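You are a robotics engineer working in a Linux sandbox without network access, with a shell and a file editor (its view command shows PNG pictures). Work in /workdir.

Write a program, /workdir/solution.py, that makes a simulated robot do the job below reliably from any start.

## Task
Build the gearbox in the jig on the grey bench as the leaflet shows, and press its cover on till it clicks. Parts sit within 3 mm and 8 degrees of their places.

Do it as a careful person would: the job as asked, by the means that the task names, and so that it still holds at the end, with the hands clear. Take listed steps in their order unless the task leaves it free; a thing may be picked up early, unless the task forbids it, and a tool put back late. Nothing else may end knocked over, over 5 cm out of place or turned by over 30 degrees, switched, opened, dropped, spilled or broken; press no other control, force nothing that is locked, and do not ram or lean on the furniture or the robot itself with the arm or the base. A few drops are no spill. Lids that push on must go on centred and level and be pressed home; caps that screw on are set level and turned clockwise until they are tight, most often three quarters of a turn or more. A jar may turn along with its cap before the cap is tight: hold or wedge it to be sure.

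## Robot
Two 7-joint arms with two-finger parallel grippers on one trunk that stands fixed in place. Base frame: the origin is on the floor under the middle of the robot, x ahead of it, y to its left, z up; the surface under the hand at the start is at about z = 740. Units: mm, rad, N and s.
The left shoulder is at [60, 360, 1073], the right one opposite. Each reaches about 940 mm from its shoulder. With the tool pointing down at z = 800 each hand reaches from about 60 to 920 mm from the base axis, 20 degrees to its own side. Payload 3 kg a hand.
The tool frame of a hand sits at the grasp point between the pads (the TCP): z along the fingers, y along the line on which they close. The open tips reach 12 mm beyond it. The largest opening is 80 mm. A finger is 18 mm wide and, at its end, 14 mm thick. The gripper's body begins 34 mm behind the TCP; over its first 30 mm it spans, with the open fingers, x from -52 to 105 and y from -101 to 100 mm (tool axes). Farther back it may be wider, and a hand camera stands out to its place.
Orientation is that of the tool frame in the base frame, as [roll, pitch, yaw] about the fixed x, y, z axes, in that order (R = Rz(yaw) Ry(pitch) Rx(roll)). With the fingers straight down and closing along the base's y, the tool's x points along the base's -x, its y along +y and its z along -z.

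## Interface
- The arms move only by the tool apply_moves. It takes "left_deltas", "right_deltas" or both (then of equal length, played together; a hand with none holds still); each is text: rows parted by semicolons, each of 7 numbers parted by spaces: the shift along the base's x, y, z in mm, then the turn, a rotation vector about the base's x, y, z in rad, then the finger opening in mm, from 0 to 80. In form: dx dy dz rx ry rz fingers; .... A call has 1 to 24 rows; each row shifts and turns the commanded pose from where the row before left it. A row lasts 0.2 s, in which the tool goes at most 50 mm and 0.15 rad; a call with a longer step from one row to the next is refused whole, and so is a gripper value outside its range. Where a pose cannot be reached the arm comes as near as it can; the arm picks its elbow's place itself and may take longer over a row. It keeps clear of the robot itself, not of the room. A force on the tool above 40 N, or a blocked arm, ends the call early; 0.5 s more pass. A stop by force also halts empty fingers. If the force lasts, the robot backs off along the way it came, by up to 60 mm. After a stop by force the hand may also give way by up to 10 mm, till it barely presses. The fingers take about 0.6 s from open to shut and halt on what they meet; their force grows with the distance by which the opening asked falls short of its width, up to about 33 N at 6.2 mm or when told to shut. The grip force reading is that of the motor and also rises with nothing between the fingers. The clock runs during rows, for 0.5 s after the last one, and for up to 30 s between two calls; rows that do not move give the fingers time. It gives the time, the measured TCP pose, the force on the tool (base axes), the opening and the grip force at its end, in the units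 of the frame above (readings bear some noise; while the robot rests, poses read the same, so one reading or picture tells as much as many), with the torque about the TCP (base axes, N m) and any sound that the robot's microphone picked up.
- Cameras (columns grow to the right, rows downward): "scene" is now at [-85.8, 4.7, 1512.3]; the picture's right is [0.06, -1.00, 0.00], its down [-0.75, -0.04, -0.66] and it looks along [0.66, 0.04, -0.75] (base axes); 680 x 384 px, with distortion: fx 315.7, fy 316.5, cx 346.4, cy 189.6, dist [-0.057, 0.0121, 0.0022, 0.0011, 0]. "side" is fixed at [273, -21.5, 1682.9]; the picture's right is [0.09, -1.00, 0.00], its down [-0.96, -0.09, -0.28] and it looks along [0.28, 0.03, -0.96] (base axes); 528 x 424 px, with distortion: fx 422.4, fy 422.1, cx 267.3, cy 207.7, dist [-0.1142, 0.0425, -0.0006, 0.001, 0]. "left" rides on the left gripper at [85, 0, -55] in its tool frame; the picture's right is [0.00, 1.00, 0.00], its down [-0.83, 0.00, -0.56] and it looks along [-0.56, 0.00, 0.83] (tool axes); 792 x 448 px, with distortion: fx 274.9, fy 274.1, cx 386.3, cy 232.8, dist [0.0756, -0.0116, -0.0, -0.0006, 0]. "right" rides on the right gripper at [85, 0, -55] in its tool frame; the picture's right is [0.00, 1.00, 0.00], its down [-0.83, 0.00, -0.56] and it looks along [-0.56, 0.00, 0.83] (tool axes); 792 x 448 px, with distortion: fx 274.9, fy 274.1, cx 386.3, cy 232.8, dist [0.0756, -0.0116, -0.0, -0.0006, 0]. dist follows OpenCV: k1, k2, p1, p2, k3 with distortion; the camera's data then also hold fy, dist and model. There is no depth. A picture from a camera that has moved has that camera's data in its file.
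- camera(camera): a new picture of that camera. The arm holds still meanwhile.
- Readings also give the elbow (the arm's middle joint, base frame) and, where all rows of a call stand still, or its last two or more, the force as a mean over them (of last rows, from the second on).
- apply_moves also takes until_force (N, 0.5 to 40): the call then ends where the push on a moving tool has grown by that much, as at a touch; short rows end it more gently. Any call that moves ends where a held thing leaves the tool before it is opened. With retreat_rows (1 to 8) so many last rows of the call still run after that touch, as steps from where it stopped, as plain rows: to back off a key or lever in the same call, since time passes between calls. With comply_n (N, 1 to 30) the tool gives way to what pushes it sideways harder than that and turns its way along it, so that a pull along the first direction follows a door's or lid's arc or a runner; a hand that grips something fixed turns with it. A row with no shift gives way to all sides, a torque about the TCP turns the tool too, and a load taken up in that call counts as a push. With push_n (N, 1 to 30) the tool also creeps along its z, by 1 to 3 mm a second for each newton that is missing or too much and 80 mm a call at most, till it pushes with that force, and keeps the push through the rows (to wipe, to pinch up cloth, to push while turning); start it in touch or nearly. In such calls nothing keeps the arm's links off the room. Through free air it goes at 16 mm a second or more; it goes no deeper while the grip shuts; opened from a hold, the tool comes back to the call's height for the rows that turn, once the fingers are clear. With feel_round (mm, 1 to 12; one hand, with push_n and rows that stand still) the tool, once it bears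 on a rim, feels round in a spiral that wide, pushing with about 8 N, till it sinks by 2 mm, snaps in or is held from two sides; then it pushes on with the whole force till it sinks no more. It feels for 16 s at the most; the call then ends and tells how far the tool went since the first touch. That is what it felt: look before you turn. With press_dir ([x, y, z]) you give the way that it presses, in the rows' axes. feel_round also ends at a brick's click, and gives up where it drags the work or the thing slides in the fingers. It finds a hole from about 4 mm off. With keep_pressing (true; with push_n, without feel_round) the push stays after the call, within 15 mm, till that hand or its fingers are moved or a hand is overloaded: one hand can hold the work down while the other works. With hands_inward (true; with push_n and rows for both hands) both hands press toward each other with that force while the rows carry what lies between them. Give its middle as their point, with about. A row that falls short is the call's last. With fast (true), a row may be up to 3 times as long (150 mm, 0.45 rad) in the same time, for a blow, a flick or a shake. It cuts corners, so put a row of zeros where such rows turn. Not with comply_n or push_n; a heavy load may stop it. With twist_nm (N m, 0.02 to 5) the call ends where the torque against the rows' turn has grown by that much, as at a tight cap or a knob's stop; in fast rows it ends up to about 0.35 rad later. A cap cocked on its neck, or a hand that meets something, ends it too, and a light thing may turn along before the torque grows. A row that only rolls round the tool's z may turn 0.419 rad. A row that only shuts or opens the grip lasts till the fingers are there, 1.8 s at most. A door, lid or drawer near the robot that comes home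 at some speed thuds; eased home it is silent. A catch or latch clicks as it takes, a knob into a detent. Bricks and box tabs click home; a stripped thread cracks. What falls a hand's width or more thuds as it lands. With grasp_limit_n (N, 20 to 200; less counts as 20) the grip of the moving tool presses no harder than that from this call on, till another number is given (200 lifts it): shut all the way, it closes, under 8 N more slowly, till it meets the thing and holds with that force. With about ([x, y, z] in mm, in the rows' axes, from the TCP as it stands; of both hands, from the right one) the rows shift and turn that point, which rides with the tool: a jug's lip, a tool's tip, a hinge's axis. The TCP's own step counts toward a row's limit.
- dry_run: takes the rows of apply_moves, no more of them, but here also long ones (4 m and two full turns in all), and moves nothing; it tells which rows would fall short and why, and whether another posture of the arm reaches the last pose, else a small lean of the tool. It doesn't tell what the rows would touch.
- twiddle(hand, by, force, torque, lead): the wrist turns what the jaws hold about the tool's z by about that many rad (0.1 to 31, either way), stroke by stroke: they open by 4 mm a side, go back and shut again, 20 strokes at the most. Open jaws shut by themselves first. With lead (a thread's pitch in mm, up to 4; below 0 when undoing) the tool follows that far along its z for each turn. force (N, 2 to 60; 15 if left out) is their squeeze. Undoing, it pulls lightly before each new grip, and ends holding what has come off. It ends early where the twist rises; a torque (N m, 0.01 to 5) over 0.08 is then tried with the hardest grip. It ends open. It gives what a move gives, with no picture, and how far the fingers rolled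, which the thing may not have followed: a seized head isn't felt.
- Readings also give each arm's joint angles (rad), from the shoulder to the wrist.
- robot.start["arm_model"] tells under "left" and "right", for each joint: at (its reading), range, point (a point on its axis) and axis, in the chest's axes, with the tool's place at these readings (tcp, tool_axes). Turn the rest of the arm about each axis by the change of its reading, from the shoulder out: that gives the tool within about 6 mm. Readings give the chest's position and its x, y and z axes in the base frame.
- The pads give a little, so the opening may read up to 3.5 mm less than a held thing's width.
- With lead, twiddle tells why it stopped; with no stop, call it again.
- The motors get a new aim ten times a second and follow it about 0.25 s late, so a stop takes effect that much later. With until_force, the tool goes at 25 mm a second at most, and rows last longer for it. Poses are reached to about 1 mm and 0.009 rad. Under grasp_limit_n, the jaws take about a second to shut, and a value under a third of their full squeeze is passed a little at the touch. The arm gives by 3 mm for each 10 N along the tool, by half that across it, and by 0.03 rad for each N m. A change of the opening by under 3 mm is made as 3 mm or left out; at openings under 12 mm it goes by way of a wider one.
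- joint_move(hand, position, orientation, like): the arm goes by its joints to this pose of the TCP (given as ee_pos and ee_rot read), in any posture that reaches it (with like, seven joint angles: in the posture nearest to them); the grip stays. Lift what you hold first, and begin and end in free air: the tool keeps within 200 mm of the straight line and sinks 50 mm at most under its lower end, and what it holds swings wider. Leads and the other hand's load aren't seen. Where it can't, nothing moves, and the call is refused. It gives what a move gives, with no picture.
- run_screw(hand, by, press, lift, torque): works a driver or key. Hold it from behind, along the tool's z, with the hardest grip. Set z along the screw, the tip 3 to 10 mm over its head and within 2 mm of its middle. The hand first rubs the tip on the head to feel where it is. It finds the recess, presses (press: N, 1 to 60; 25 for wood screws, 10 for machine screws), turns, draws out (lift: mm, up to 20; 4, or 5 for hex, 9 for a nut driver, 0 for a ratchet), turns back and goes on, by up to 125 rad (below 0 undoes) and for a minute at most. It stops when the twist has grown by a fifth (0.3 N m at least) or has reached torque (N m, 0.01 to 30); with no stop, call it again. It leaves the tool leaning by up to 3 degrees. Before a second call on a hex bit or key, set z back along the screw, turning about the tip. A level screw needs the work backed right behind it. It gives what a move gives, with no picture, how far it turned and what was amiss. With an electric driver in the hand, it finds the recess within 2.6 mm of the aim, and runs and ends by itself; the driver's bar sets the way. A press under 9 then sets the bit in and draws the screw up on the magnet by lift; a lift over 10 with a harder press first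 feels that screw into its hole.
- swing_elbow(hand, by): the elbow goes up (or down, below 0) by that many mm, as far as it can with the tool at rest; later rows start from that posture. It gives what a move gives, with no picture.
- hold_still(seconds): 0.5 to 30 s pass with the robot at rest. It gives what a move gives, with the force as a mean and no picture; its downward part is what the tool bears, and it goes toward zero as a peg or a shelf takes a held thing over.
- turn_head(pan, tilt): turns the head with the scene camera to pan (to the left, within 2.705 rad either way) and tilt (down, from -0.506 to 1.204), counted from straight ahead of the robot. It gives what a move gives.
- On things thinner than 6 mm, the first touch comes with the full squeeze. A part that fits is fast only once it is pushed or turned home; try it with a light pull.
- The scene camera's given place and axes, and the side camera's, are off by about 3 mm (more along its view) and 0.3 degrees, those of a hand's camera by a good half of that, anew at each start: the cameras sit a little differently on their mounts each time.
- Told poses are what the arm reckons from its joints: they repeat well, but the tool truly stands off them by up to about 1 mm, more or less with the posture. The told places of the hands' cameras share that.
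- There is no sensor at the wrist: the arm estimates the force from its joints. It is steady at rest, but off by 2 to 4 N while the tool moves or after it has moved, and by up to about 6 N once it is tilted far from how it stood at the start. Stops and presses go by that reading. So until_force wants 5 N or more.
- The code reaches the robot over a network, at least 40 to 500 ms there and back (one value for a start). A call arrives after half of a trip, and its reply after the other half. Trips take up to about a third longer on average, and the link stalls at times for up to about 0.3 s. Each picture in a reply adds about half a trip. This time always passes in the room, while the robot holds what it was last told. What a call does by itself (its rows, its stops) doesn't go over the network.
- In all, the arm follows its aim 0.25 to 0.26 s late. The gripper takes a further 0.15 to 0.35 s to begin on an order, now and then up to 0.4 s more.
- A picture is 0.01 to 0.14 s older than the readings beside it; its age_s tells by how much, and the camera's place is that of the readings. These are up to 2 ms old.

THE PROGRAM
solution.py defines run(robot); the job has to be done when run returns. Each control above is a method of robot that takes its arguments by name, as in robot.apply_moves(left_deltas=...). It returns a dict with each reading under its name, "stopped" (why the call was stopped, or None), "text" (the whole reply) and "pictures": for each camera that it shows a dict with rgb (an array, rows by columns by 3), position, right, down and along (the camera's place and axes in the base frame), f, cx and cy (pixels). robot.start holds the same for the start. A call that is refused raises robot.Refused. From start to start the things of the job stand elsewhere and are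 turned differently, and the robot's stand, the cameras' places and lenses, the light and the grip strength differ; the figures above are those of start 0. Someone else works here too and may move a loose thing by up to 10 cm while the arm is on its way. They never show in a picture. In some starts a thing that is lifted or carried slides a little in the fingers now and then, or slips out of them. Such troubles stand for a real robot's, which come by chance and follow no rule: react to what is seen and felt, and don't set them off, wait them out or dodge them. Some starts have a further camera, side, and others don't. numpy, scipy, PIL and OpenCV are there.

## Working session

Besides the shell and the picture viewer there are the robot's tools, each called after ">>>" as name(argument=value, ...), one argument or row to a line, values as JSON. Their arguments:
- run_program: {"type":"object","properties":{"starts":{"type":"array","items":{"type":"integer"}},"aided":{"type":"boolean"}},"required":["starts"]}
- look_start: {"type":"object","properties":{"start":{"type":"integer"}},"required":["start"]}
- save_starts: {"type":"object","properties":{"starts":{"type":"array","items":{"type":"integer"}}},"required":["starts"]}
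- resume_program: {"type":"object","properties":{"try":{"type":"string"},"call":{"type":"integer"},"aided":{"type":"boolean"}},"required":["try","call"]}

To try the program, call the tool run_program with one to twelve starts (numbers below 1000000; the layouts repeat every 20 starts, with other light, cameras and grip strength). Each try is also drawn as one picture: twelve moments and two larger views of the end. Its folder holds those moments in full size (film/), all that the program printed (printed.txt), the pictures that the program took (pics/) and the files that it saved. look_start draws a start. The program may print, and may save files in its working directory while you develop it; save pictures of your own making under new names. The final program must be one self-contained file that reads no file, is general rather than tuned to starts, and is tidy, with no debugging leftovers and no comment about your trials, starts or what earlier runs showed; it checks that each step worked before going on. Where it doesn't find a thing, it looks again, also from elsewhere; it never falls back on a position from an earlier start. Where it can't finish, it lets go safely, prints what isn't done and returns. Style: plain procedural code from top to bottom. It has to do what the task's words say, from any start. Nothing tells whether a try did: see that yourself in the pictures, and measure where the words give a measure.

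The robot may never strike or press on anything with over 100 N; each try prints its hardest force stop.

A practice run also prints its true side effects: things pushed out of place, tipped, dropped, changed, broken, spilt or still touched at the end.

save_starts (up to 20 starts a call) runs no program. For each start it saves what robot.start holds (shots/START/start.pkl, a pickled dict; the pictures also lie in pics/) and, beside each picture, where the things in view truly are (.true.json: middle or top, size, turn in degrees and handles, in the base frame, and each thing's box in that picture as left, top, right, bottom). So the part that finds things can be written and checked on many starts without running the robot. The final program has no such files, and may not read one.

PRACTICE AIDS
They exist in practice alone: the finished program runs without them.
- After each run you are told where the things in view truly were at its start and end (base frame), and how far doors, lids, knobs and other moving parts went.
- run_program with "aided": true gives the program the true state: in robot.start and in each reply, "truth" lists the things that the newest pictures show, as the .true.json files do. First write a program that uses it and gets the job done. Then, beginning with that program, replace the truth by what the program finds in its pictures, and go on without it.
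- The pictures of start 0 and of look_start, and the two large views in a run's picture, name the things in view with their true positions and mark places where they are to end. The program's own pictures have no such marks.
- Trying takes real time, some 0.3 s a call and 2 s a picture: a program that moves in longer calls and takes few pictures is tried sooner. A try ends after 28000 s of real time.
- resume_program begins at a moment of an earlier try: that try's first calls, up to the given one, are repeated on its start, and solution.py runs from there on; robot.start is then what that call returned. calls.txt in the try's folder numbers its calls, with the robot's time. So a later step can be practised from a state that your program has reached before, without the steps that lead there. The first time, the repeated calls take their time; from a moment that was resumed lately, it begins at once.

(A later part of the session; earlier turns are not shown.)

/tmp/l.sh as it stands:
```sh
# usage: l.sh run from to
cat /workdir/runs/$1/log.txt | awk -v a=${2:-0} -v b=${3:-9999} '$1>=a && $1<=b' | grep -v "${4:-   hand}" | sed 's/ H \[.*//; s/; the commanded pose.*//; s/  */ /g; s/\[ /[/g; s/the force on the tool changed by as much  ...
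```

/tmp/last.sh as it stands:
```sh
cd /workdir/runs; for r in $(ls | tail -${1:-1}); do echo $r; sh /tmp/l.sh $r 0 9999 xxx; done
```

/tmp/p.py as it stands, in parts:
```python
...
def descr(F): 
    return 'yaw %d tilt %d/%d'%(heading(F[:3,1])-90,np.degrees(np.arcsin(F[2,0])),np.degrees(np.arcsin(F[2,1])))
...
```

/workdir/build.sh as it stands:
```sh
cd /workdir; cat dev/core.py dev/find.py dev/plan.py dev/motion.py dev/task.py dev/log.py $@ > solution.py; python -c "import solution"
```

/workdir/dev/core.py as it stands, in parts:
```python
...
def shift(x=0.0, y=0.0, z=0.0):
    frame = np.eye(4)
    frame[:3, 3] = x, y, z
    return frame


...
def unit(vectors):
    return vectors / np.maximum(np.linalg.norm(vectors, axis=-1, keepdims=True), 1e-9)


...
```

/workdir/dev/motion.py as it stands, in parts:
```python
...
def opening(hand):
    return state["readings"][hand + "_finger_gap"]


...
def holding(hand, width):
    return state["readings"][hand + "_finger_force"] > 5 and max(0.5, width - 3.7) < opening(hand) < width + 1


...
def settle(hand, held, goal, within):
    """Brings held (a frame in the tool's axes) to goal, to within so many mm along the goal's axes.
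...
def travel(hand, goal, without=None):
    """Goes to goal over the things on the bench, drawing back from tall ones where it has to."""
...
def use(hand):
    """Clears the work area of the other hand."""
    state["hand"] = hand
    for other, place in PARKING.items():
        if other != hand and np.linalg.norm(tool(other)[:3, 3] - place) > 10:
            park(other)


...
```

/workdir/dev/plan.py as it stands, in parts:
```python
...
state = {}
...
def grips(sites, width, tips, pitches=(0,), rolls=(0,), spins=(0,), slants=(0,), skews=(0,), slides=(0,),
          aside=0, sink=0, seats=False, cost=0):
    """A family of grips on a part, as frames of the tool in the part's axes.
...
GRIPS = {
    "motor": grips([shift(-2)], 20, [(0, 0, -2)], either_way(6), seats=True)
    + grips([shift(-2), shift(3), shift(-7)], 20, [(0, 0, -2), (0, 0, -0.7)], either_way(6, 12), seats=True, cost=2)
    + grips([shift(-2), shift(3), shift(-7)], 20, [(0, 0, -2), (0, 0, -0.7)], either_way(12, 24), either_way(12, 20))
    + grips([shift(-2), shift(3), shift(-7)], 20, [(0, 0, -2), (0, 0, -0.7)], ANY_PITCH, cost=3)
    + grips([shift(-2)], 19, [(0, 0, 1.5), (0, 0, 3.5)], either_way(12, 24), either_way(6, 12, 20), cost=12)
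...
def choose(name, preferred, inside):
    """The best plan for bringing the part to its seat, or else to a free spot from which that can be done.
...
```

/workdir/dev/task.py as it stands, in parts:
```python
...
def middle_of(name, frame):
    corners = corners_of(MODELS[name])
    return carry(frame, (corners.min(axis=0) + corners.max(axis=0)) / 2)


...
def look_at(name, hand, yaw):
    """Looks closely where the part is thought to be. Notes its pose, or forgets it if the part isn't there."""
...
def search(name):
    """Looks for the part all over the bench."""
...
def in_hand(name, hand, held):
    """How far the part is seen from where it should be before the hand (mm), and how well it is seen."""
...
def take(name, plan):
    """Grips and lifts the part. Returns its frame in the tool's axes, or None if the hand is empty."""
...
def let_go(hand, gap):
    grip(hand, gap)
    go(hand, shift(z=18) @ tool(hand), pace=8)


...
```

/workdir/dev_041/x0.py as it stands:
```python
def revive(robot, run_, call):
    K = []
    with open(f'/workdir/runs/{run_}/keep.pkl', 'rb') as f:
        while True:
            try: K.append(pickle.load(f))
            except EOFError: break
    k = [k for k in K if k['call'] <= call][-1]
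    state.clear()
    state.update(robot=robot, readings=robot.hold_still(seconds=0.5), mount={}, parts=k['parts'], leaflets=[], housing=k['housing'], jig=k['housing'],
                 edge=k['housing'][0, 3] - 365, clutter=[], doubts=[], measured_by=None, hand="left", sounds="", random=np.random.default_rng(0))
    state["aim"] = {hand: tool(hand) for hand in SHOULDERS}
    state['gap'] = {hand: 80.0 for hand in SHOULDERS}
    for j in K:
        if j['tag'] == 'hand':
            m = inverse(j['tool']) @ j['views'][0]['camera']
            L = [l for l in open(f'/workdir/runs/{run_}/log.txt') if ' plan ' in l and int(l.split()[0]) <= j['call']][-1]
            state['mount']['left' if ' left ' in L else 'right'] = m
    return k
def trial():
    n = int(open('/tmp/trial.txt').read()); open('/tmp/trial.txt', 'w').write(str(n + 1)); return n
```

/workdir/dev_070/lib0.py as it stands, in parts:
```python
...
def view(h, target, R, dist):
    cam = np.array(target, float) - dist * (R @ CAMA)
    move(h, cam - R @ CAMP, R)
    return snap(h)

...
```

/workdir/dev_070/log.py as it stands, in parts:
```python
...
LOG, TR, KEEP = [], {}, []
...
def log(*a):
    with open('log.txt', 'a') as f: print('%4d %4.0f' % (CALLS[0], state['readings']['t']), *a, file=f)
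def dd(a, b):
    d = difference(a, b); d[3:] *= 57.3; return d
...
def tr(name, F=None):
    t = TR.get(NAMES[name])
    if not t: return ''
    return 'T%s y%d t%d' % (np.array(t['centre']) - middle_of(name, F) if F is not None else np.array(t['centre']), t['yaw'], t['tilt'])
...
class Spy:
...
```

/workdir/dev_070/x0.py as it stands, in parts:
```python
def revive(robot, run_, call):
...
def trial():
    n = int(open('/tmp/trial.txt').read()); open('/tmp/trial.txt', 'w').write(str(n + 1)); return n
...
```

```bash
cd /workdir; cat > /tmp/v.py <<'E'
import re,glob,sys,collections
import numpy as np
name,width=sys.argv[1:3]; rows=[]
for f in sorted(sum((glob.glob(f'/workdir/runs/{a}*/log.txt') for a in sys.argv[3:]),[])):
    run=f.split('/')[-2]; run=run[1:3]+'_'+run.split('start')[1]; cur=None; lk=None
    for l in open(f):
        if ' look ' in l: lk=l; cur=None
        m=re.search(r'plan (.*?) (left|right) (seat|RELAY) c(\S+) \((\S+), (\S+)\) take \[(.*?)\] y(\S+) p(\S+) r(\S+)',l)
        if m and m.group(1)==name and m.group(5)==width and 'SEAT' not in lk:
            at=np.array(re.search(r'at \[(.*?)\]',lk).group(1).split(),float); T=np.array(re.search(r'T\[(.*?)\]',lk).group(1).split(),float)
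            cur=dict(run=run,call=l.split()[0],hand=m.group(2)[0],c=m.group(4),wide=m.group(6),dz=float(m.group(7).split()[2])-at[2],z=at[2],p=int(m.group(9)),r=int(m.group(10)),T=T,hands=0,out='',gap='')
        if cur:
            if '   hand' in l:
                cur['hands']+=1
                if cur['hands']==1: rows.append(cur); cur['c0']=int(l.split()[0])
                if cur['hands']==2: cur['gap']=re.search(r'gap (\S+)',l).group(1)
            if 'left the tool' in l: cur['out']+=' SLIP'
            if '40 N' in l: cur['out']+=' 40N'
            if 'settle' in l: cur['out']+=' settle'
            if '.. take' in l: cur['out']+=' NONE(%d)'%cur['hands']
g=collections.defaultdict(list)
for r in rows: g[abs(r['r'])//4*4].append(r)
for k in sorted(g):
    ok=[r for r in g[k] if not r['out']]
    print('roll',k,'ok',len(ok),'z',np.round([r['z']-740 for r in ok],1)[:24],'p',[abs(r['p']) for r in ok if abs(r['p'])>3])
    for r in g[k]:
        if r['out']: print('    ',r['run'],r['call'],r['hand'],'c'+r['c'],r['wide'],'z%.1f dz%.1f'%(r['z'],r['dz']),'p',r['p'],'r',r['r'],r['T'],r['gap'],r['out'])
E
python /tmp/v.py 'crown gear' 2.2 055 063 070 076; python /tmp/v.py 'cam gear' 12.2 055 063 070 076
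```

```text
roll 0 ok 3 z [6.8 4.7 5.2] p [22, 22]
     55_77 137 r c15.5 8.2 z743.9 dz15.9 p -22 r -3 [0.  0.9 1.1]   NONE(1)
     63_86 134 l c7.5 8.2 z744.7 dz17.5 p -22 r 3 [ 0.6 -0.   0.3]   NONE(1)
     63_86 161 l c5.6 8.2 z744.6 dz18.0 p -11 r 1 [0.4 0.3 0.4]   NONE(1)
     63_86 180 l c7.1 8.2 z744.7 dz18.0 p -11 r 2 [ 0.2 -0.2  0.3]   NONE(1)
     63_86 219 l c5.9 8.2 z744.8 dz17.9 p -11 r 1 [0.4 0.1 0.2]   NONE(1)
     70_104 396 l c20.6 8.2 z758.1 dz14.8 p 0 r -2 [-0.   0.4 -0.1]   settle NONE(1)
     70_104 523 r c19.0 8.2 z754.6 dz18.7 p 0 r -2 [ 0.2  0.3 -0.6]   NONE(1)
     70_104 571 r c18.2 8.2 z754.4 dz18.7 p 0 r -1 [ 0.2  0.3 -0.4]   NONE(1)
     76_117 143 r c16.0 8.2 z744.5 dz15.9 p -22 r -2 [ 0.6 -0.7  0.5]   NONE(1)
roll 4 ok 3 z [4.3 4.8 6.7] p [21]
     70_99 196 r c4.0 8.2 z744.8 dz17.7 p 0 r -7 [-0.3 -0.4  0.2] 1.1  SLIP
     76_119 129 r c4.0 8.2 z745.2 dz17.8 p 0 r -7 [-0.8 -0.6 -0.2]   NONE(1)
roll 8 ok 4 z [5.1 5.2 5.1 4.9] p [22, 22, 11]
     70_99 227 r c4.1 8.2 z744.5 dz17.0 p -11 r -8 [-0.   0.3  0.5]   NONE(1)
     76_111 118 r c5.8 8.2 z744.9 dz17.8 p 0 r -8 [-0.2  0.6  0.1]   40N NONE(1)
     76_111 145 r c9.9 8.2 z744.5 dz17.8 p 11 r -8 [-0.2  0.1  0.5]   40N NONE(1)
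roll 12 ok 10 z [4.  5.1 5.  4.7 4.4 4.9 4.7 4.6 5.  4.4] p [11, 11, 11, 11, 11, 22, 11]
     55_83 107 r c2.0 8.2 z744.7 dz17.3 p 0 r -14 [0.2 0.2 0.3]   NONE(1)
     70_102 108 l c1.9 8.2 z745.0 dz17.4 p 0 r 14 [ 0.4  1.1 -0. ] 1.4  SLIP settle
     76_109 159 l c2.4 8.2 z744.8 dz17.4 p -11 r 13 [-0.2 -0.   0.2]   NONE(1)
     76_109 181 l c4.0 8.2 z744.9 dz17.4 p -11 r 13 [-0.4  0.2  0.1]   NONE(1)
roll 16 ok 2 z [4.7 4.9] p [21, 10]
roll 20 ok 24 z [4.9 4.8 4.6 4.6 5.8 4.9 4.9 5.9 4.9 5.  4.6 5.1 4.7 5.4 4.8 5.2 5.  4.9
 5.6 5.2 4.6 4.7 4.6 4.8] p [11, 11, 11, 11, 11, 11]
roll 0 ok 2 z [3.6 4.6] p [23]
roll 8 ok 41 z [4.4 4.4 4.5 4.7 4.6 4.4 4.9 5.  5.3 5.  4.4 4.5 4.6 4.4 4.6 4.4 4.8 4.5
 4.5 4.5 5.2 4.5 4.9 4.4] p []
     55_82 301 l c0.1 18.2 z745.0 dz13.3 p 0 r -10 [0.5 0.4 0. ] 11.3  NONE(2)
     63_84 384 l c0.2 18.2 z744.6 dz13.3 p 0 r -10 [0.2 0.6 0.4]   NONE(1)
     63_87 286 l c0.4 18.2 z745.2 dz13.3 p 0 r -11 [ 61.2 -51.1  -0.2]   NONE(1)
     70_102 269 l c0.1 18.2 z745.0 dz14.0 p 0 r -10 [-0.2  0.5 -0. ] 11.6  SLIP
     70_103 239 r c0.1 18.2 z745.1 dz13.9 p 0 r 10 [-0.4  0.2 -0.1] 11.5  SLIP
     70_98 254 l c0.1 18.2 z744.3 dz14.0 p 0 r -10 [ 0.1 -0.2  0.7] 11.4  SLIP
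     70_98 329 l c0.1 18.2 z744.3 dz13.9 p 0 r -10 [-0.   0.   0.7] 11.4  SLIP
     70_99 394 l c0.1 18.2 z744.6 dz13.9 p 0 r -11 [-0.  -0.6 -0.6] 11.8  SLIP settle
     76_108 238 l c0.1 18.2 z744.8 dz13.4 p 0 r -11 [-0.   0.8  0.2]   NONE(1)
     76_112 264 l c1.3 18.2 z744.2 dz13.4 p 0 r -10 [ 0.3 -0.4  0.8]   NONE(1)
     76_115 220 l c0.6 18.2 z744.5 dz13.5 p 0 r -11 [0.2 0.2 0.5]   NONE(1)
     76_119 434 r c0.5 18.2 z744.3 dz13.5 p 0 r 10 [-0.2 -1.5  0.7]   NONE(1)
```

```bash
cd /workdir; cat > dev/x.py <<'E'
def run(robot):
    k = revive(Spy(robot), '076_start108', 203); name = k['name']; state['parts'][name] = k['frame']; TR.update(k['truth']); hand = 'left'
    for h in [4.3, 4.0, 4.6, 3.7, 4.9, 4.3, 4.0, 4.6, 5.2, 3.4]:
        if not look_at(name, hand, 90): break
        GRIPS[name] = grips([shift(y=-6.35)], 2.5, [(2, 0, h)], seats=True)
        plan = choose(name, hand, False); 
        if not plan: log('no plan'); break
        plan['slack'] = 3; hand = plan['hand']; use(hand)
        log('HEIGHT', h, plan['seats'], plan['cost'], descr(plan['take']), descr(plan['put']))
        held = take(name, plan)
        if held is None: continue
        travel(hand, shift(-60, -100, 20) @ plan['take'], name); in_hand(name, hand, held)
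        travel(hand, shift(z=12) @ plan['take'], name); in_hand(name, hand, held)
        if not holding(hand, 2.5): continue
        settle(hand, held, shift(z=3) @ state['parts'][name], (0.4, 0.3, 0.5)); let_go(hand, 8.5)
E
sh build.sh dev/x0.py dev/x.py
```

```text
(no output)
```

>>> resume_program(
  try="076_start108",
  call=203,
  aided=true,
)

```text
start 108: the program ran to its end; ended at 391 s after 61 calls; force stops 0; side effects: none; picture: runs/077_start108/film.png
truly, at the start (base frame, mm): pinion motor middle [679.0, -17.0, 748.0], turned -135.0 degrees; yellow crown gear middle [714.0, 106.0, 745.0], turned 157.0 degrees; blue spur gear middle [575.0, 197.0, 760.0], turned -90.0 degrees; green cam gear middle [575.0, 113.0, 760.0], turned -90.0 degrees; white plunger middle [575.0, -160.0, 757.0], turned 90.0 degrees; black lever middle [625.0, -214.0, 747.0], turned -122.0 degrees; labelled cover middle [736.0, -196.0, 744.0], turned -90.0 degrees; pond disc middle [600.0, -405.0, 754.0], turned -90.0 degrees; orange fish middle [730.0, -360.0, 759.0], turned -140.0 degrees; orange fish middle [730.0, -404.0, 759.0], turned -90.0 degrees; open housing middle [615.0, -20.0, 754.0], turned -90.0 degrees; orange fish middle [730.0, -448.0, 759.0], turned -40.0 degrees; purple fish middle [730.0, -492.0, 759.0], turned -115.0 degrees; purple fish middle [730.0, -536.0, 759.0], turned -65.0 degrees; gearbox leaflet middle [890.0, -53.0, 873.0], turned -89.0 degrees
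truly, at the end (base frame, mm): pinion motor middle [615.0, 18.0, 757.0], turned -89.0 degrees; yellow crown gear middle [615.0, -3.0, 758.0], turned -89.0 degrees; blue spur gear middle [615.0, -11.0, 758.0], turned -89.0 degrees; green cam gear middle [575.0, 111.0, 754.0], turned -103.0 degrees; white plunger middle [575.0, -160.0, 757.0], turned 90.0 degrees; black lever middle [625.0, -214.0, 747.0], turned -122.0 degrees; labelled cover middle [736.0, -196.0, 744.0], turned -90.0 degrees; open housing middle [615.0, -20.0, 754.0], turned -90.0 degrees; game tub middle [615.0, -619.0, 755.0], turned -90.0 degrees; gearbox leaflet middle [890.0, -53.0, 873.0], turned -89.0 degrees; game motor middle [566.0, -781.0, 748.0], turned -4.0 degrees; pond disc middle [600.0, -405.0, 754.0], turned -90.0 degrees; purple fish middle [730.0, -580.0, 759.0], turned -15.0 degrees; purple fish middle [730.0, -536.0, 759.0], turned -65.0 degrees
```

```bash
sh /tmp/last.sh 1 | cut -c1-130
```

```text
077_start108
 7 303 look cam gear left ['0.94'] at [575.1 113.1 760.3]  T[-0.1 -0.1 -0.3] y-90 t0
 7 303 HEIGHT 4.3 True 2.285577166594166e-05 [568.7 111.1 776.6] y-89 p0 r0 [609. -21.5 779.1] y-89 p0 r0
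 11 313 hand [0.1 0.2 -0.1] [-0. 0. -0.] 0.65 gap 8.2 T[-0.1 -0.1 -0.3] y-90 t0 
 18 321 hand [0.2 0.6 -0.2] [0. -0. -0.] 0.53 gap 1.2 T[0.6 -0.1 -0.3] y-91 t2 
 21 326 hand [0.2 0.7 0.3] [-0. 0. -0.] 0.46 gap 1.2 T[-0.2 -0.1 0.1] y-91 t2 
 23 328 hand [0.2 0.6 0.5] [0. -0. -0.] 0.50 gap 1.2 T[0.2 -0.1 -0. ] y-91 t2 
 40 354 look cam gear left ['0.97'] at [576.7 113.4 760.3]  T[-0.7 -0.4 -0.3] y-91 t22
 40 354 HEIGHT 4.0 True 7.278270314481361e-05 [570.4 111.4 776.4] y-90 p0 r0 [609. -21.5 778.8] y-89 p0 r0
 44 364 hand [-0.3 0. 0.5] [0. 0. -0.] 0.69 gap 9.0 T[-0.7 -0.4 -0.3] y-91 t22 
 52 375 .. take ['cam gear'] None
 61 391 look cam gear left ['0.40', '0.84'] at [575.1 111.1 754.9]  T[-0.1 -0.1 -0.9] y-103 t64
 61 391 no plan
```

```bash
cd /workdir; cat > dev/x.py <<'E'
def run(robot):
    k = revive(Spy(robot), '076_start108', 203); name = k['name']; state['parts'][name] = k['frame']; TR.update(k['truth']); hand = 'left'
    state['random'] = np.random.default_rng(trial()); F0 = None
    global note_hand, note
    note = lambda *a: None
    def note_hand(name, hand, view, frame, seen, share): OUT.append('%.1f/%.1f' % (opening(hand), (middle_of(name, seen) - middle_of(name, frame)) @ np.cross(unit(middle_of(name, frame) - view["camera"][:3, 3]), view['camera'][:3, 0])))
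    for h in [4.5, 4.8, 4.2, 5.1, 4.5, 4.8, 4.2, 5.4, 4.5, 3.9, 4.5, 3.6]:
        OUT = []
        if not look_at(name, hand, 90): break
        F0 = state['parts'][name] if F0 is None else F0
        GRIPS[name] = grips([shift(y=-6.35)], 2.5, [(2, 0, h)], seats=True)
        plan = choose(name, hand, False); 
        if not plan: log('no plan'); break
        plan['slack'] = 3; hand = plan['hand']; use(hand); e = dd(F0, state['parts'][name])
        held = take(name, plan)
        if held is not None:
            travel(hand, shift(-60, -100, 20) @ plan['take'], name)
            travel(hand, shift(z=12) @ plan['take'], name); in_hand(name, hand, held)
        log('H', h, e[:3], OUT, tr(name))
        if not holding(hand, 2.5): continue
        settle(hand, held, shift(z=3) @ F0, (0.4, 0.15, 0.5)); let_go(hand, 8.5)
E
sh build.sh dev/x0.py dev/x.py
```

```text
(no output)
```

>>> resume_program(
  try="076_start108",
  call=203,
  aided=true,
)

```text
start 108: the program ran to its end; ended at 515 s after 145 calls; force stops 0; side effects: none; picture: runs/078_start108/film.png
truly, at the start (base frame, mm): pinion motor middle [679.0, -17.0, 748.0], turned -135.0 degrees; yellow crown gear middle [714.0, 106.0, 745.0], turned 157.0 degrees; blue spur gear middle [575.0, 197.0, 760.0], turned -90.0 degrees; green cam gear middle [575.0, 113.0, 760.0], turned -90.0 degrees; white plunger middle [575.0, -160.0, 757.0], turned 90.0 degrees; black lever middle [625.0, -214.0, 747.0], turned -122.0 degrees; labelled cover middle [736.0, -196.0, 744.0], turned -90.0 degrees; pond disc middle [600.0, -405.0, 754.0], turned -90.0 degrees; orange fish middle [730.0, -360.0, 759.0], turned -140.0 degrees; orange fish middle [730.0, -404.0, 759.0], turned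 -90.0 degrees; open housing middle [615.0, -20.0, 754.0], turned -90.0 degrees; orange fish middle [730.0, -448.0, 759.0], turned -40.0 degrees; purple fish middle [730.0, -492.0, 759.0], turned -115.0 degrees; purple fish middle [730.0, -536.0, 759.0], turned -65.0 degrees; gearbox leaflet middle [890.0, -53.0, 873.0], turned -89.0 degrees
truly, at the end (base frame, mm): pinion motor middle [615.0, 18.0, 757.0], turned -89.0 degrees; blue spur gear middle [615.0, -11.0, 758.0], turned -89.0 degrees; green cam gear middle [572.0, 113.0, 755.0], turned -98.0 degrees; white plunger middle [575.0, -160.0, 757.0], turned 90.0 degrees; black lever middle [625.0, -214.0, 747.0], turned -122.0 degrees; labelled cover middle [736.0, -196.0, 744.0], turned -90.0 degrees; open housing middle [615.0, -20.0, 754.0], turned -90.0 degrees; game tub middle [615.0, -619.0, 755.0], turned -90.0 degrees; gearbox leaflet middle [890.0, -53.0, 873.0], turned -89.0 degrees; game motor middle [566.0, -781.0, 748.0], turned -4.0 degrees; pond disc middle [600.0, -405.0, 754.0], turned -90.0 degrees; purple fish middle [730.0, -580.0, 759.0], turned -15.0 degrees; purple fish middle [730.0, -536.0, 759.0], turned -65.0 degrees
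```

```bash
sh /tmp/last.sh 1 | cut -c1-130
```

```text
078_start108
 23 329 H 4.5 [0. 0. 0.] ['8.2/0.5', '1.2/0.1', '1.2/0.2'] T[575. 113. 772.] y-91 t0
 73 399 H 4.8 [-0.1 0.5 -0. ] ['9.0/0.5', '1.2/0.5', '1.2/0.6'] T[576. 114. 772.] y-90 t22
 113 459 H 4.2 [-0.2 0.9 0. ] ['9.0/0.2', '1.2/0.3', '1.2/0.4'] T[576. 115. 772.] y-90 t23
 136 499 .. take ['cam gear'] None
 136 499 H 5.1 [0.1 1. 0.4] ['8.5/0.1'] T[576. 113. 760.] y-89 t22
 145 514 no plan
```

```bash
cd /workdir; cat > dev/x.py <<'E'
def run(robot):
    r = robot.start; h = 'left'
    print(r['text'][:700])
    p = robot.camera(camera=h); cv2.imwrite('/tmp/g.png', p['pictures'][h]['rgb'][..., ::-1])
    print([t for t in p['truth'] if 'cam' in t['name']])
E
sh build.sh dev/x0.py dev/x.py; sed -n '240,257p' runs/076_start108/calls.txt | tr '\n' ' '
```

```text
240 351.2 s apply_moves 241 351.5 s camera 242 353.2 s apply_moves 243 354.4 s apply_moves 244 355.5 s apply_moves 245 356.6 s apply_moves 246 357.9 s apply_moves 247 359.1 s apply_moves 248 360.3 s apply_moves 249 361.4 s apply_moves 250 362.6 s apply_moves 251 363.8 s apply_moves 252 365.0 s apply_moves 253 366.3 s apply_moves 254 367.5 s apply_moves 255 369.1 s apply_moves 256 373.6 s apply_moves 257 373.9 s dry_run 
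```

>>> resume_program(
  try="076_start108",
  call=253,
  aided=true,
)

```text
start 108: the program ran to its end; ended at 367 s after 1 calls; force stops 0; side effects: gb cam is still touched; picture: runs/079_start108/film.png
truly, at the start (base frame, mm): pinion motor middle [679.0, -17.0, 748.0], turned -135.0 degrees; yellow crown gear middle [714.0, 106.0, 745.0], turned 157.0 degrees; blue spur gear middle [575.0, 197.0, 760.0], turned -90.0 degrees; green cam gear middle [575.0, 113.0, 760.0], turned -90.0 degrees; white plunger middle [575.0, -160.0, 757.0], turned 90.0 degrees; black lever middle [625.0, -214.0, 747.0], turned -122.0 degrees; labelled cover middle [736.0, -196.0, 744.0], turned -90.0 degrees; pond disc middle [600.0, -405.0, 754.0], turned -90.0 degrees; orange fish middle [730.0, -360.0, 759.0], turned -140.0 degrees; orange fish middle [730.0, -404.0, 759.0], turned -90.0 degrees; open housing middle [615.0, -20.0, 754.0], turned -90.0 degrees; orange fish middle [730.0, -448.0, 759.0], turned -40.0 degrees; purple fish middle [730.0, -492.0, 759.0], turned -115.0 degrees; purple fish middle [730.0, -536.0, 759.0], turned -65.0 degrees; gearbox leaflet middle [890.0, -53.0, 873.0], turned -89.0 degrees
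truly, at the end (base frame, mm): blue spur gear middle [615.0, -11.0, 758.0], turned -89.0 degrees; green cam gear middle [506.0, -32.0, 748.0], turned -90.0 degrees; white plunger middle [575.0, -160.0, 757.0], turned 90.0 degrees; black lever middle [625.0, -214.0, 747.0], turned -122.0 degrees; labelled cover middle [736.0, -196.0, 744.0], turned -90.0 degrees; open housing middle [615.0, -20.0, 754.0], turned -90.0 degrees; game tub middle [615.0, -619.0, 755.0], turned -90.0 degrees; game motor middle [566.0, -781.0, 748.0], turned -4.0 degrees; gearbox leaflet middle [890.0, -53.0, 873.0], turned -89.0 degrees; pond disc middle [600.0, -405.0, 754.0], turned -90.0 degrees; orange fish middle [730.0, -360.0, 759.0], turned -140.0 degrees; orange fish middle [730.0, -404.0, 759.0], turned -90.0 degrees; purple fish middle [730.0, -580.0, 759.0], turned -15.0 degrees; purple fish middle [730.0, -536.0, 759.0], turned -65.0 degrees
t: 366.3
left_ee_pos: [508.2, -33.9, 758.4]
left_ee_rot: [-2.946, 0.003, 1.593]
left_wrist_force: [0.0, -0.4, -0.1]
left_mean force: [0.04, -0.24, 0.15]
left_moment: [-0.11, -0.21, 0.1]
left_finger_gap: 18.8
left_finger_force: 32.0
left_joint angles: [0.668, 0.709, 0.03, 1.88, 0.171, 0.707, -0.995]
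left_elbow: [269.0, 191.9, 1258.9]
right_ee_pos: [328.5, -600.0, 950.6]
right_ee_rot: [-3.142, -0.002, -3.141]
right_wrist_force: [1.5, -1.0, 0.1]
right_mean force: [1.55, -0.94, -0.02]
right_moment: [-0.03, 0.07, -0.14]
right_finger_gap: 80.0
right_finger_force: 0.1
right_joint angles: [-0.531, -0.382, -0.218, 2.812, -0.126, 0.709, -0.637]
right_elbow: [13.8, -352.9, 1396.0]
left joints allow a t
[{'name': 'green cam gear', 'centre': [506.0, -32.0, 748.0], 'size': [11.0, 20.0, 11.0], 'yaw': -90.0, 'tilt': 19, 'foot_top_z': [739.0, 756.0]}]
```

```bash
cd /workdir; python -c "
import cv2
im=cv2.imread('/tmp/g.png'); cv2.imwrite('/tmp/a.png',cv2.resize(im[220:400,280:500],None,fx=4,fy=4,interpolation=cv2.INTER_CUBIC))"
```

```text
(no output)
```

View /tmp/a.png

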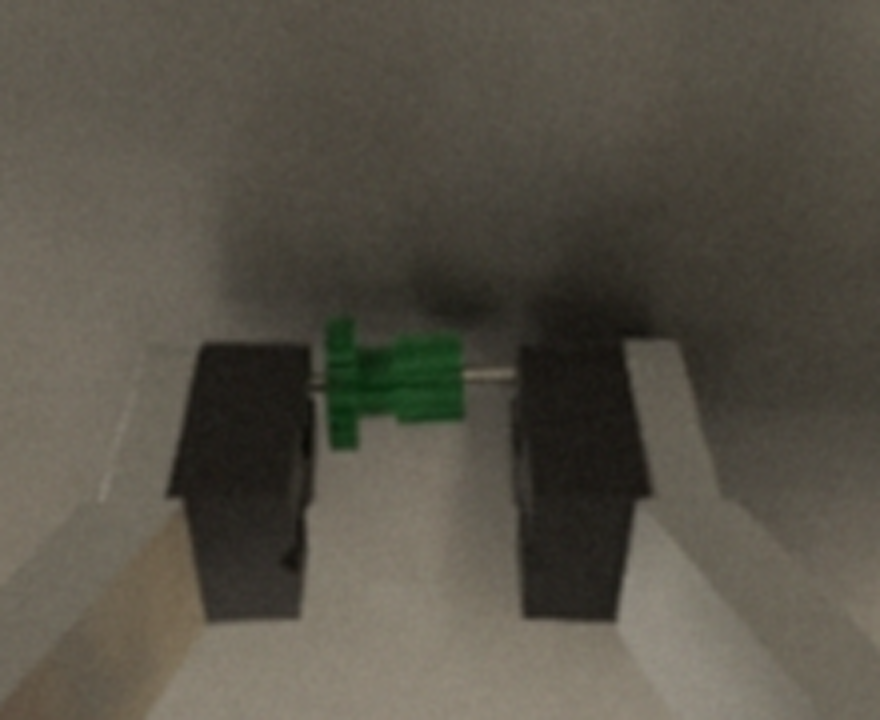

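```bash
cd /workdir; python /tmp/v.py 'spur gear' 2.3 042 055 063 070 076; python /tmp/v.py 'lever' 6.4 055 063 070 076;  python /tmp/v.py 'motor' 20 055 063 070 076; python /tmp/v.py 'crown gear' 13.8 042 055 063 070 076 | cut -c1-100; python /tmp/v.py 'cam gear' 11.7 055 063 070 076 | cut -c1-100; sh /tmp/l.sh 076_start119 245 345 xxx | cut -c1-140
```

```text
roll 0 ok 50 z [20.9 20.7 20.3 20.2 20.4 20.7 20.6 20.5 20.8 20.4 20.5 20.  20.5 19.8
 20.  20.9 20.5 21.1 20.7 20.2 20.6 20.5 20.9 20.6] p []
     42_65 277 l c6.5 8.3 z760.3 dz15.5 p 0 r 0 [-0.1  0.1 -0.3]   NONE(1)
     42_67 162 l c7.1 8.3 z760.2 dz15.5 p 0 r 1 [ 0.3 -0.9 -0.2]   NONE(1)
     42_70 197 l c7.1 8.3 z760.9 dz15.5 p 0 r 1 [ 0.  -0.5 -0.9]   NONE(1)
     42_71 158 l c8.2 8.3 z760.5 dz15.5 p 0 r 1 [ 0.  -0.3 -0.5] 1.0  SLIP
     55_82 183 l c4.5 8.3 z760.6 dz14.7 p 0 r 0 [ 0.2  0.  -0.6] 0.8  SLIP NONE(2)
     63_87 171 l c6.6 8.3 z761.3 dz14.6 p 0 r 1 [-0.2 -0.2 -1.3] 1.2  SLIP
     70_100 170 l c4.0 8.3 z760.7 dz14.7 p 0 r 0 [-0.2 -0.1 -0.7] 0.9  SLIP
     70_101 188 l c6.2 8.3 z760.7 dz14.6 p 0 r 1 [ 0.   0.1 -0.7] 1.0  settle
     70_102 161 l c5.4 8.3 z760.8 dz14.6 p 0 r 1 [-0.2  0.1 -0.8] 1.0  SLIP NONE(2)
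     76_119 251 l c4.2 8.3 z759.9 dz14.7 p 0 r 0 [ 0.7 -0.1  0.1] 0.8  40N NONE(2)
roll 4 ok 1 z [4.8] p []
     42_71 191 l c3.9 8.3 z760.3 dz15.4 p -23 r 7 [-0.3  0.   0.7]   NONE(1)
     76_119 315 l c2.3 8.3 z743.8 dz15.4 p 0 r -7 [ 1.1 -0.4  0.2]   SLIP NONE(1)
roll 8 ok 1 z [3.6] p [11]
roll 12 ok 2 z [21.1  4.3] p [11, 23]
roll 20 ok 1 z [11.5] p []
roll 0 ok 34 z [ 9.1  9.4  9.4  9.3  9.8  8.7 10.2  9.6 10.4  9.3  9.1  9.4  9.2  9.5
  9.1  9.4  8.6  9.2  9.3  9.3  9.1  9.6  9.5  9.1] p [10, 22, 26, 25, 25, 25, 25, 25, 6, 25, 25, 17, 10, 25, 25, 10, 22, 25, 10, 25, 25, 22, 22, 22, 25, 25, 25, 41, 10, 23, 22, 23, 25]
     55_74 337 r c2.2 12.4 z749.4 dz10.4 p -22 r 0 [-0.1  0.3  0.2] 5.6  SLIP
     70_107 338 r c3.9 12.4 z749.3 dz10.8 p -15 r 2 [-0.5 -0.2  0.3] 5.6  SLIP
roll 4 ok 0 z [] p []
     55_80 420 r c18.1 12.4 z748.8 dz10.8 p -11 r 5 [ 1.2 -0.4  0.9]   NONE(1)
roll 8 ok 6 z [9.2 9.5 9.4 9.5 9.8 9.4] p [13, 13, 14, 19, 12, 14]
     76_116 392 l c8.9 12.4 z749.2 dz10.6 p 13 r 10 [0.7 0.1 0.7] 5.5  SLIP
roll 0 ok 57 z [ 7.2  7.5  7.4  7.6  7.4  7.3  7.1  7.   7.1  6.9  8.1  7.8  7.1  7.3
 14.8  7.2  7.6  8.1  7.6  7.5  7.4  7.   7.7  7.4] p [24, 31, 36, 36, 31]
     55_73 58 r c7.3 26 z747.6 dz10.0 p 0 r 0 [-0.1  0.3  0.4] 18.9  SLIP NONE(2)
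     63_84 59 l c3.5 26 z747.5 dz10.0 p 0 r 0 [-0.4 -0.4  0.5] 18.9  SLIP
     70_97 50 r c16.3 26 z747.5 dz10.0 p 0 r 0 [-0.1 -0.3  0.5] 19.1  SLIP
     70_97 88 l c16.6 26 z747.3 dz10.0 p 0 r 0 [-0.5 -0.9  0.7] 19.0  SLIP
     70_97 159 r c25.9 26 z755.2 dz11.6 p -30 r 0 [-1.   0.1  0.3] 19.3  SLIP
     76_109 54 l c0.0 26 z747.2 dz10.0 p 0 r 0 [0.4 0.7 0.8]   NONE(1)
     76_114 53 r c0.0 26 z747.2 dz9.9 p 0 r 0 [0.7 0.1 0.8]   NONE(1)
roll 12 ok 1 z [7.4] p []
     55_81 51 l c17.4 26 z748.3 dz11.1 p 0 r 12 [-0.2  0.7 -0.3]   NONE(1)
roll 0 ok 11 z [4.2 4.8 4.6 5.  4.6 5.1 4.4 5.  5.3 4.9 4.8] p [14, 45, 19, 4, 4, 13]
roll 0 ok 44 z [19.8 20.1 19.8 19.6 20.3 19.6 19.6 20.5 20.  20.  19.5 20.1 20.  20.
 20.7  9.7 19.6 20.3 20.3 19.8 19.6 20.1 20.2 20.3] p []
     55_81 269 l c17.4 17.7 z760.1 dz10.0 p 0 r 0 [-0.7  0.5 -0.1]   NONE(1)
     55_81 293 l c17.4 17.7 z760.2 dz10.0 p 0 r 0 [ 0.1  0.7 -0.2] 10.5  SLIP
     63_88 222 l c17.4 17.7 z760.0 dz10.0 p 0 r 0 [-0.2 -0.1  0. ] 10.5  NONE(2)
     63_88 264 l c17.0 17.7 z750.1 dz11.2 p 1 r 0 [-0.2 -0.3 -0.1] 10.5  NONE(2)
     70_97 414 r c17.5 17.7 z759.8 dz10.0 p 0 r 0 [-0.9  0.2  0.2] 10.4  SLIP
     70_99 334 l c17.3 17.7 z760.3 dz10.0 p 0 r 0 [-0.5 -0.4 -0.3]   NONE(1)
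 249 362 look spur gear left ['1.02'] at [574.3 197.1 759.9]  T[0.7 -0.1 0.1] y-90 t0
 251 362 plan spur gear left seat c4.2 (2.3, 8.3) take [570.7 192.6 774.6] y-89 p0 r0 put [611.3 -15.4 776.5] y-89 p0 r0 drop 4.5
 254 367 hand [0.2 0.2 0.1] [0. -0. -0.1] 0.97 gap 8.8 T[0.7 -0.1 0.1] y-90 t0 
 266 381 hand [0.3 -0.1 -1. ] [0.1 -0. -0.2] 0.83 gap 0.8 T[0.4 0.9 0. ] y-91 t24 
 267 381 !!  {} stopped in row 2 (left hand): the force on the tool passed its limit at 40 N (the readings are from after the stop)
 269 386 .. take ['spur gear'] None
 279 396 look spur gear left ['0.22', '0.86'] at [578.9 196.7 754. ]  T[0.1 0.3 -0. ] y-105 t63
 281 396 plan spur gear left RELAY c31.3 (9.8, 15.8) take [576.1 196.6 760.9] y2 p-5 r0 put [505.7 -20. 755.9] y0 p45 r0 drop -7.9
 284 408 hand [0.3 0.1 -0.1] [0. 0. 0.1] 0.86 gap 16.4 T[0.1 0.3 -0. ] y-105 t63 
 298 424 hand [-0.2 0.2 -0.3] [0. 0. 0.] 0.48 gap 8.6 T[0.1 0.1 1. ] y-102 t60 
 313 449 look spur gear left ['0.98'] at [502.9 -19.6 743.8]  T[1.1 -0.4 0.2] y-86 t22
 315 449 plan spur gear left seat c2.3 (2.3, 8.3) take [501.3 -24.1 759.2] y-90 p0 r-7 put [611.3 -15.4 776.5] y-89 p0 r0 drop 4.5
 318 454 hand [-0.2 -0.1 1. ] [0.1 0. -0.1] 0.93 gap 8.1 T[1.1 -0.4 0.2] y-86 t22 
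 328 465 !!  {} stopped in row 2 (left hand): the held thing left the tool
 330 470 .. take ['spur gear'] None
 340 480 look spur gear left ['0.91'] at [503.1 -19.4 743.6]  T[0.9 -0.6 0.4] y-86 t22
 342 480 plan spur gear left seat c2.9 (2.3, 8.3) take [502. -20.7 759.7] y-88 p-11 r-8 put [611.3 -15.4 776.5] y-89 p0 r0 drop 4.5
 345 485 hand [0.2 -0. 0.6] [0.1 -0. 0. ] 0.95 gap 9.4 T[0.9 -0.6 0.4] y-86 t22 
```

```bash
cd /workdir; sed -n '222,238p' runs/076_start117/calls.txt | tr '\n' ' '; grep -h "blocked" runs/0[4-7]*/log.txt | wc -l; grep "blocked" runs/0[4-7]*/log.txt | cut -c1-170; ls runs/076_start117/film runs/076_start117/pics | head -80 | tr '\n' ' '
```

```text
222 304.8 s camera 223 309.3 s apply_moves 224 311.3 s apply_moves 225 311.4 s camera 226 312.9 s apply_moves 227 313.0 s camera 228 314.5 s apply_moves 229 314.6 s camera 230 316.1 s apply_moves 231 316.2 s camera 232 317.6 s apply_moves 233 317.8 s camera 234 321.5 s apply_moves 235 322.5 s apply_moves 236 324.2 s joint_move 237 326.6 s apply_moves 238 326.7 s camera 1
runs/076_start117/log.txt: 234  318 !! apply_moves {} stopped in row 12 (left hand): the arm was blocked (forearm on something outside); the commanded pose is now the mea
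runs/076_start117/film: 00_0s.png 01_17s.png 02_38s.png 03_84s.png 04_106s.png 05_128s.png 06_162s.png 07_192s.png 08_241s.png 09_287s.png 10_355s.png 11_395s.png  runs/076_start117/pics: 000_left.json 000_left.png 000_right.json 000_right.png 000_scene.json 000_scene.png 000_side.json 000_side.png 006_left.json 006_left.png 008_left.json 008_left.png 013_right.json 013_right.png 016_right.json 016_right.png 019_scene.json 019_scene.png 021_left.json 021_left.png 023_left.json 023_left.png 026_left.json 026_left.png 028_left.json 028_left.png 030_left.json 030_left.png 034_right.json 034_right.png 036_right.json 036_right.png 039_right.json 039_right.png 041_right.json 041_right.png 043_right.json 043_right.png 048_right.json 048_right.png 051_right.json 051_right.png 053_right.json 053_right.png 059_right.json 059_right.png 065_right.json 065_right.png 079_right.json 079_right.png 082_right.json 082_right.png 084_right.json 084_right.png 086_right.json 086_right.png 089_right.json 089_right.png 091_right.json 091_right.png 097_right.json 097_right.png 106_right.json 106_right.png 110_right.json 
```

```bash
cd /workdir; cat > dev/x.py <<'E'
def run(robot):
    r = robot.start
    for k in ('left_ee_pos', 'left_ee_rot', 'left_joint angles', 'left_elbow', 'right_ee_pos', 'right_elbow', 'left_wrist_force'): print(k, r[k])
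    robot.turn_head(pan=0.7, tilt=0.6)
    p = robot.camera(camera='scene'); cv2.imwrite('/tmp/a.png', p['pictures']['scene']['rgb'][..., ::-1])
E
sh build.sh dev/x0.py dev/x.py
```

```text
(no output)
```

>>> resume_program(
  try="076_start117",
  call=234,
)

```text
start 117: the program ran to its end; ended at 323 s after 2 calls; force stops 0; side effects: none; picture: runs/080_start117/film.png
truly, at the start (base frame, mm): pinion motor middle [460.0, -89.0, 748.0], turned 70.0 degrees; yellow crown gear middle [686.0, -49.0, 745.0], turned 88.0 degrees; blue spur gear middle [575.0, 97.0, 760.0], turned -90.0 degrees; green cam gear middle [575.0, 13.0, 760.0], turned -90.0 degrees; white plunger middle [575.0, -260.0, 757.0], turned 90.0 degrees; black lever middle [484.0, -227.0, 747.0], turned 48.0 degrees; labelled cover middle [724.0, -291.0, 744.0], turned -102.0 degrees; pond disc middle [600.0, -505.0, 754.0], turned -90.0 degrees; orange fish middle [730.0, -460.0, 759.0], turned -140.0 degrees; orange fish middle [730.0, -504.0, 759.0], turned -90.0 degrees; open housing middle [615.0, -120.0, 754.0], turned -90.0 degrees; orange fish middle [730.0, -548.0, 759.0], turned -40.0 degrees
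truly, at the end (base frame, mm): pinion motor middle [614.0, -82.0, 757.0], turned -90.0 degrees; yellow crown gear middle [843.0, -437.0, 745.0], turned 59.0 degrees; blue spur gear middle [575.0, 97.0, 760.0], turned -90.0 degrees; green cam gear middle [575.0, 13.0, 760.0], turned -90.0 degrees; white plunger middle [575.0, -260.0, 757.0], turned 90.0 degrees; black lever middle [484.0, -227.0, 747.0], turned 48.0 degrees; labelled cover middle [724.0, -291.0, 744.0], turned -102.0 degrees; pond disc middle [600.0, -505.0, 754.0], turned -90.0 degrees; game tub middle [615.0, -719.0, 755.0], turned -90.0 degrees; game motor middle [566.0, -881.0, 748.0], turned -4.0 degrees; purple fish middle [730.0, -592.0, 759.0], turned -115.0 degrees; purple fish middle [730.0, -636.0, 759.0], turned -65.0 degrees; orange fish middle [730.0, -548.0, 759.0], turned -40.0 degrees; purple fish middle [730.0, -680.0, 759.0], turned -15.0 degrees
left_ee_pos [407.7, 471.7, 992.9]
left_ee_rot [-3.136, 0.007, 3.138]
left_joint angles [0.637, -0.759, -0.967, 2.709, -0.705, 1.045, 0.223]
left_elbow [-47.0, 524.1, 1334.9]
right_ee_pos [331.0, -599.8, 950.5]
right_elbow [66.7, -296.0, 1393.2]
left_wrist_force [0.4, -0.3, 0.8]
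```

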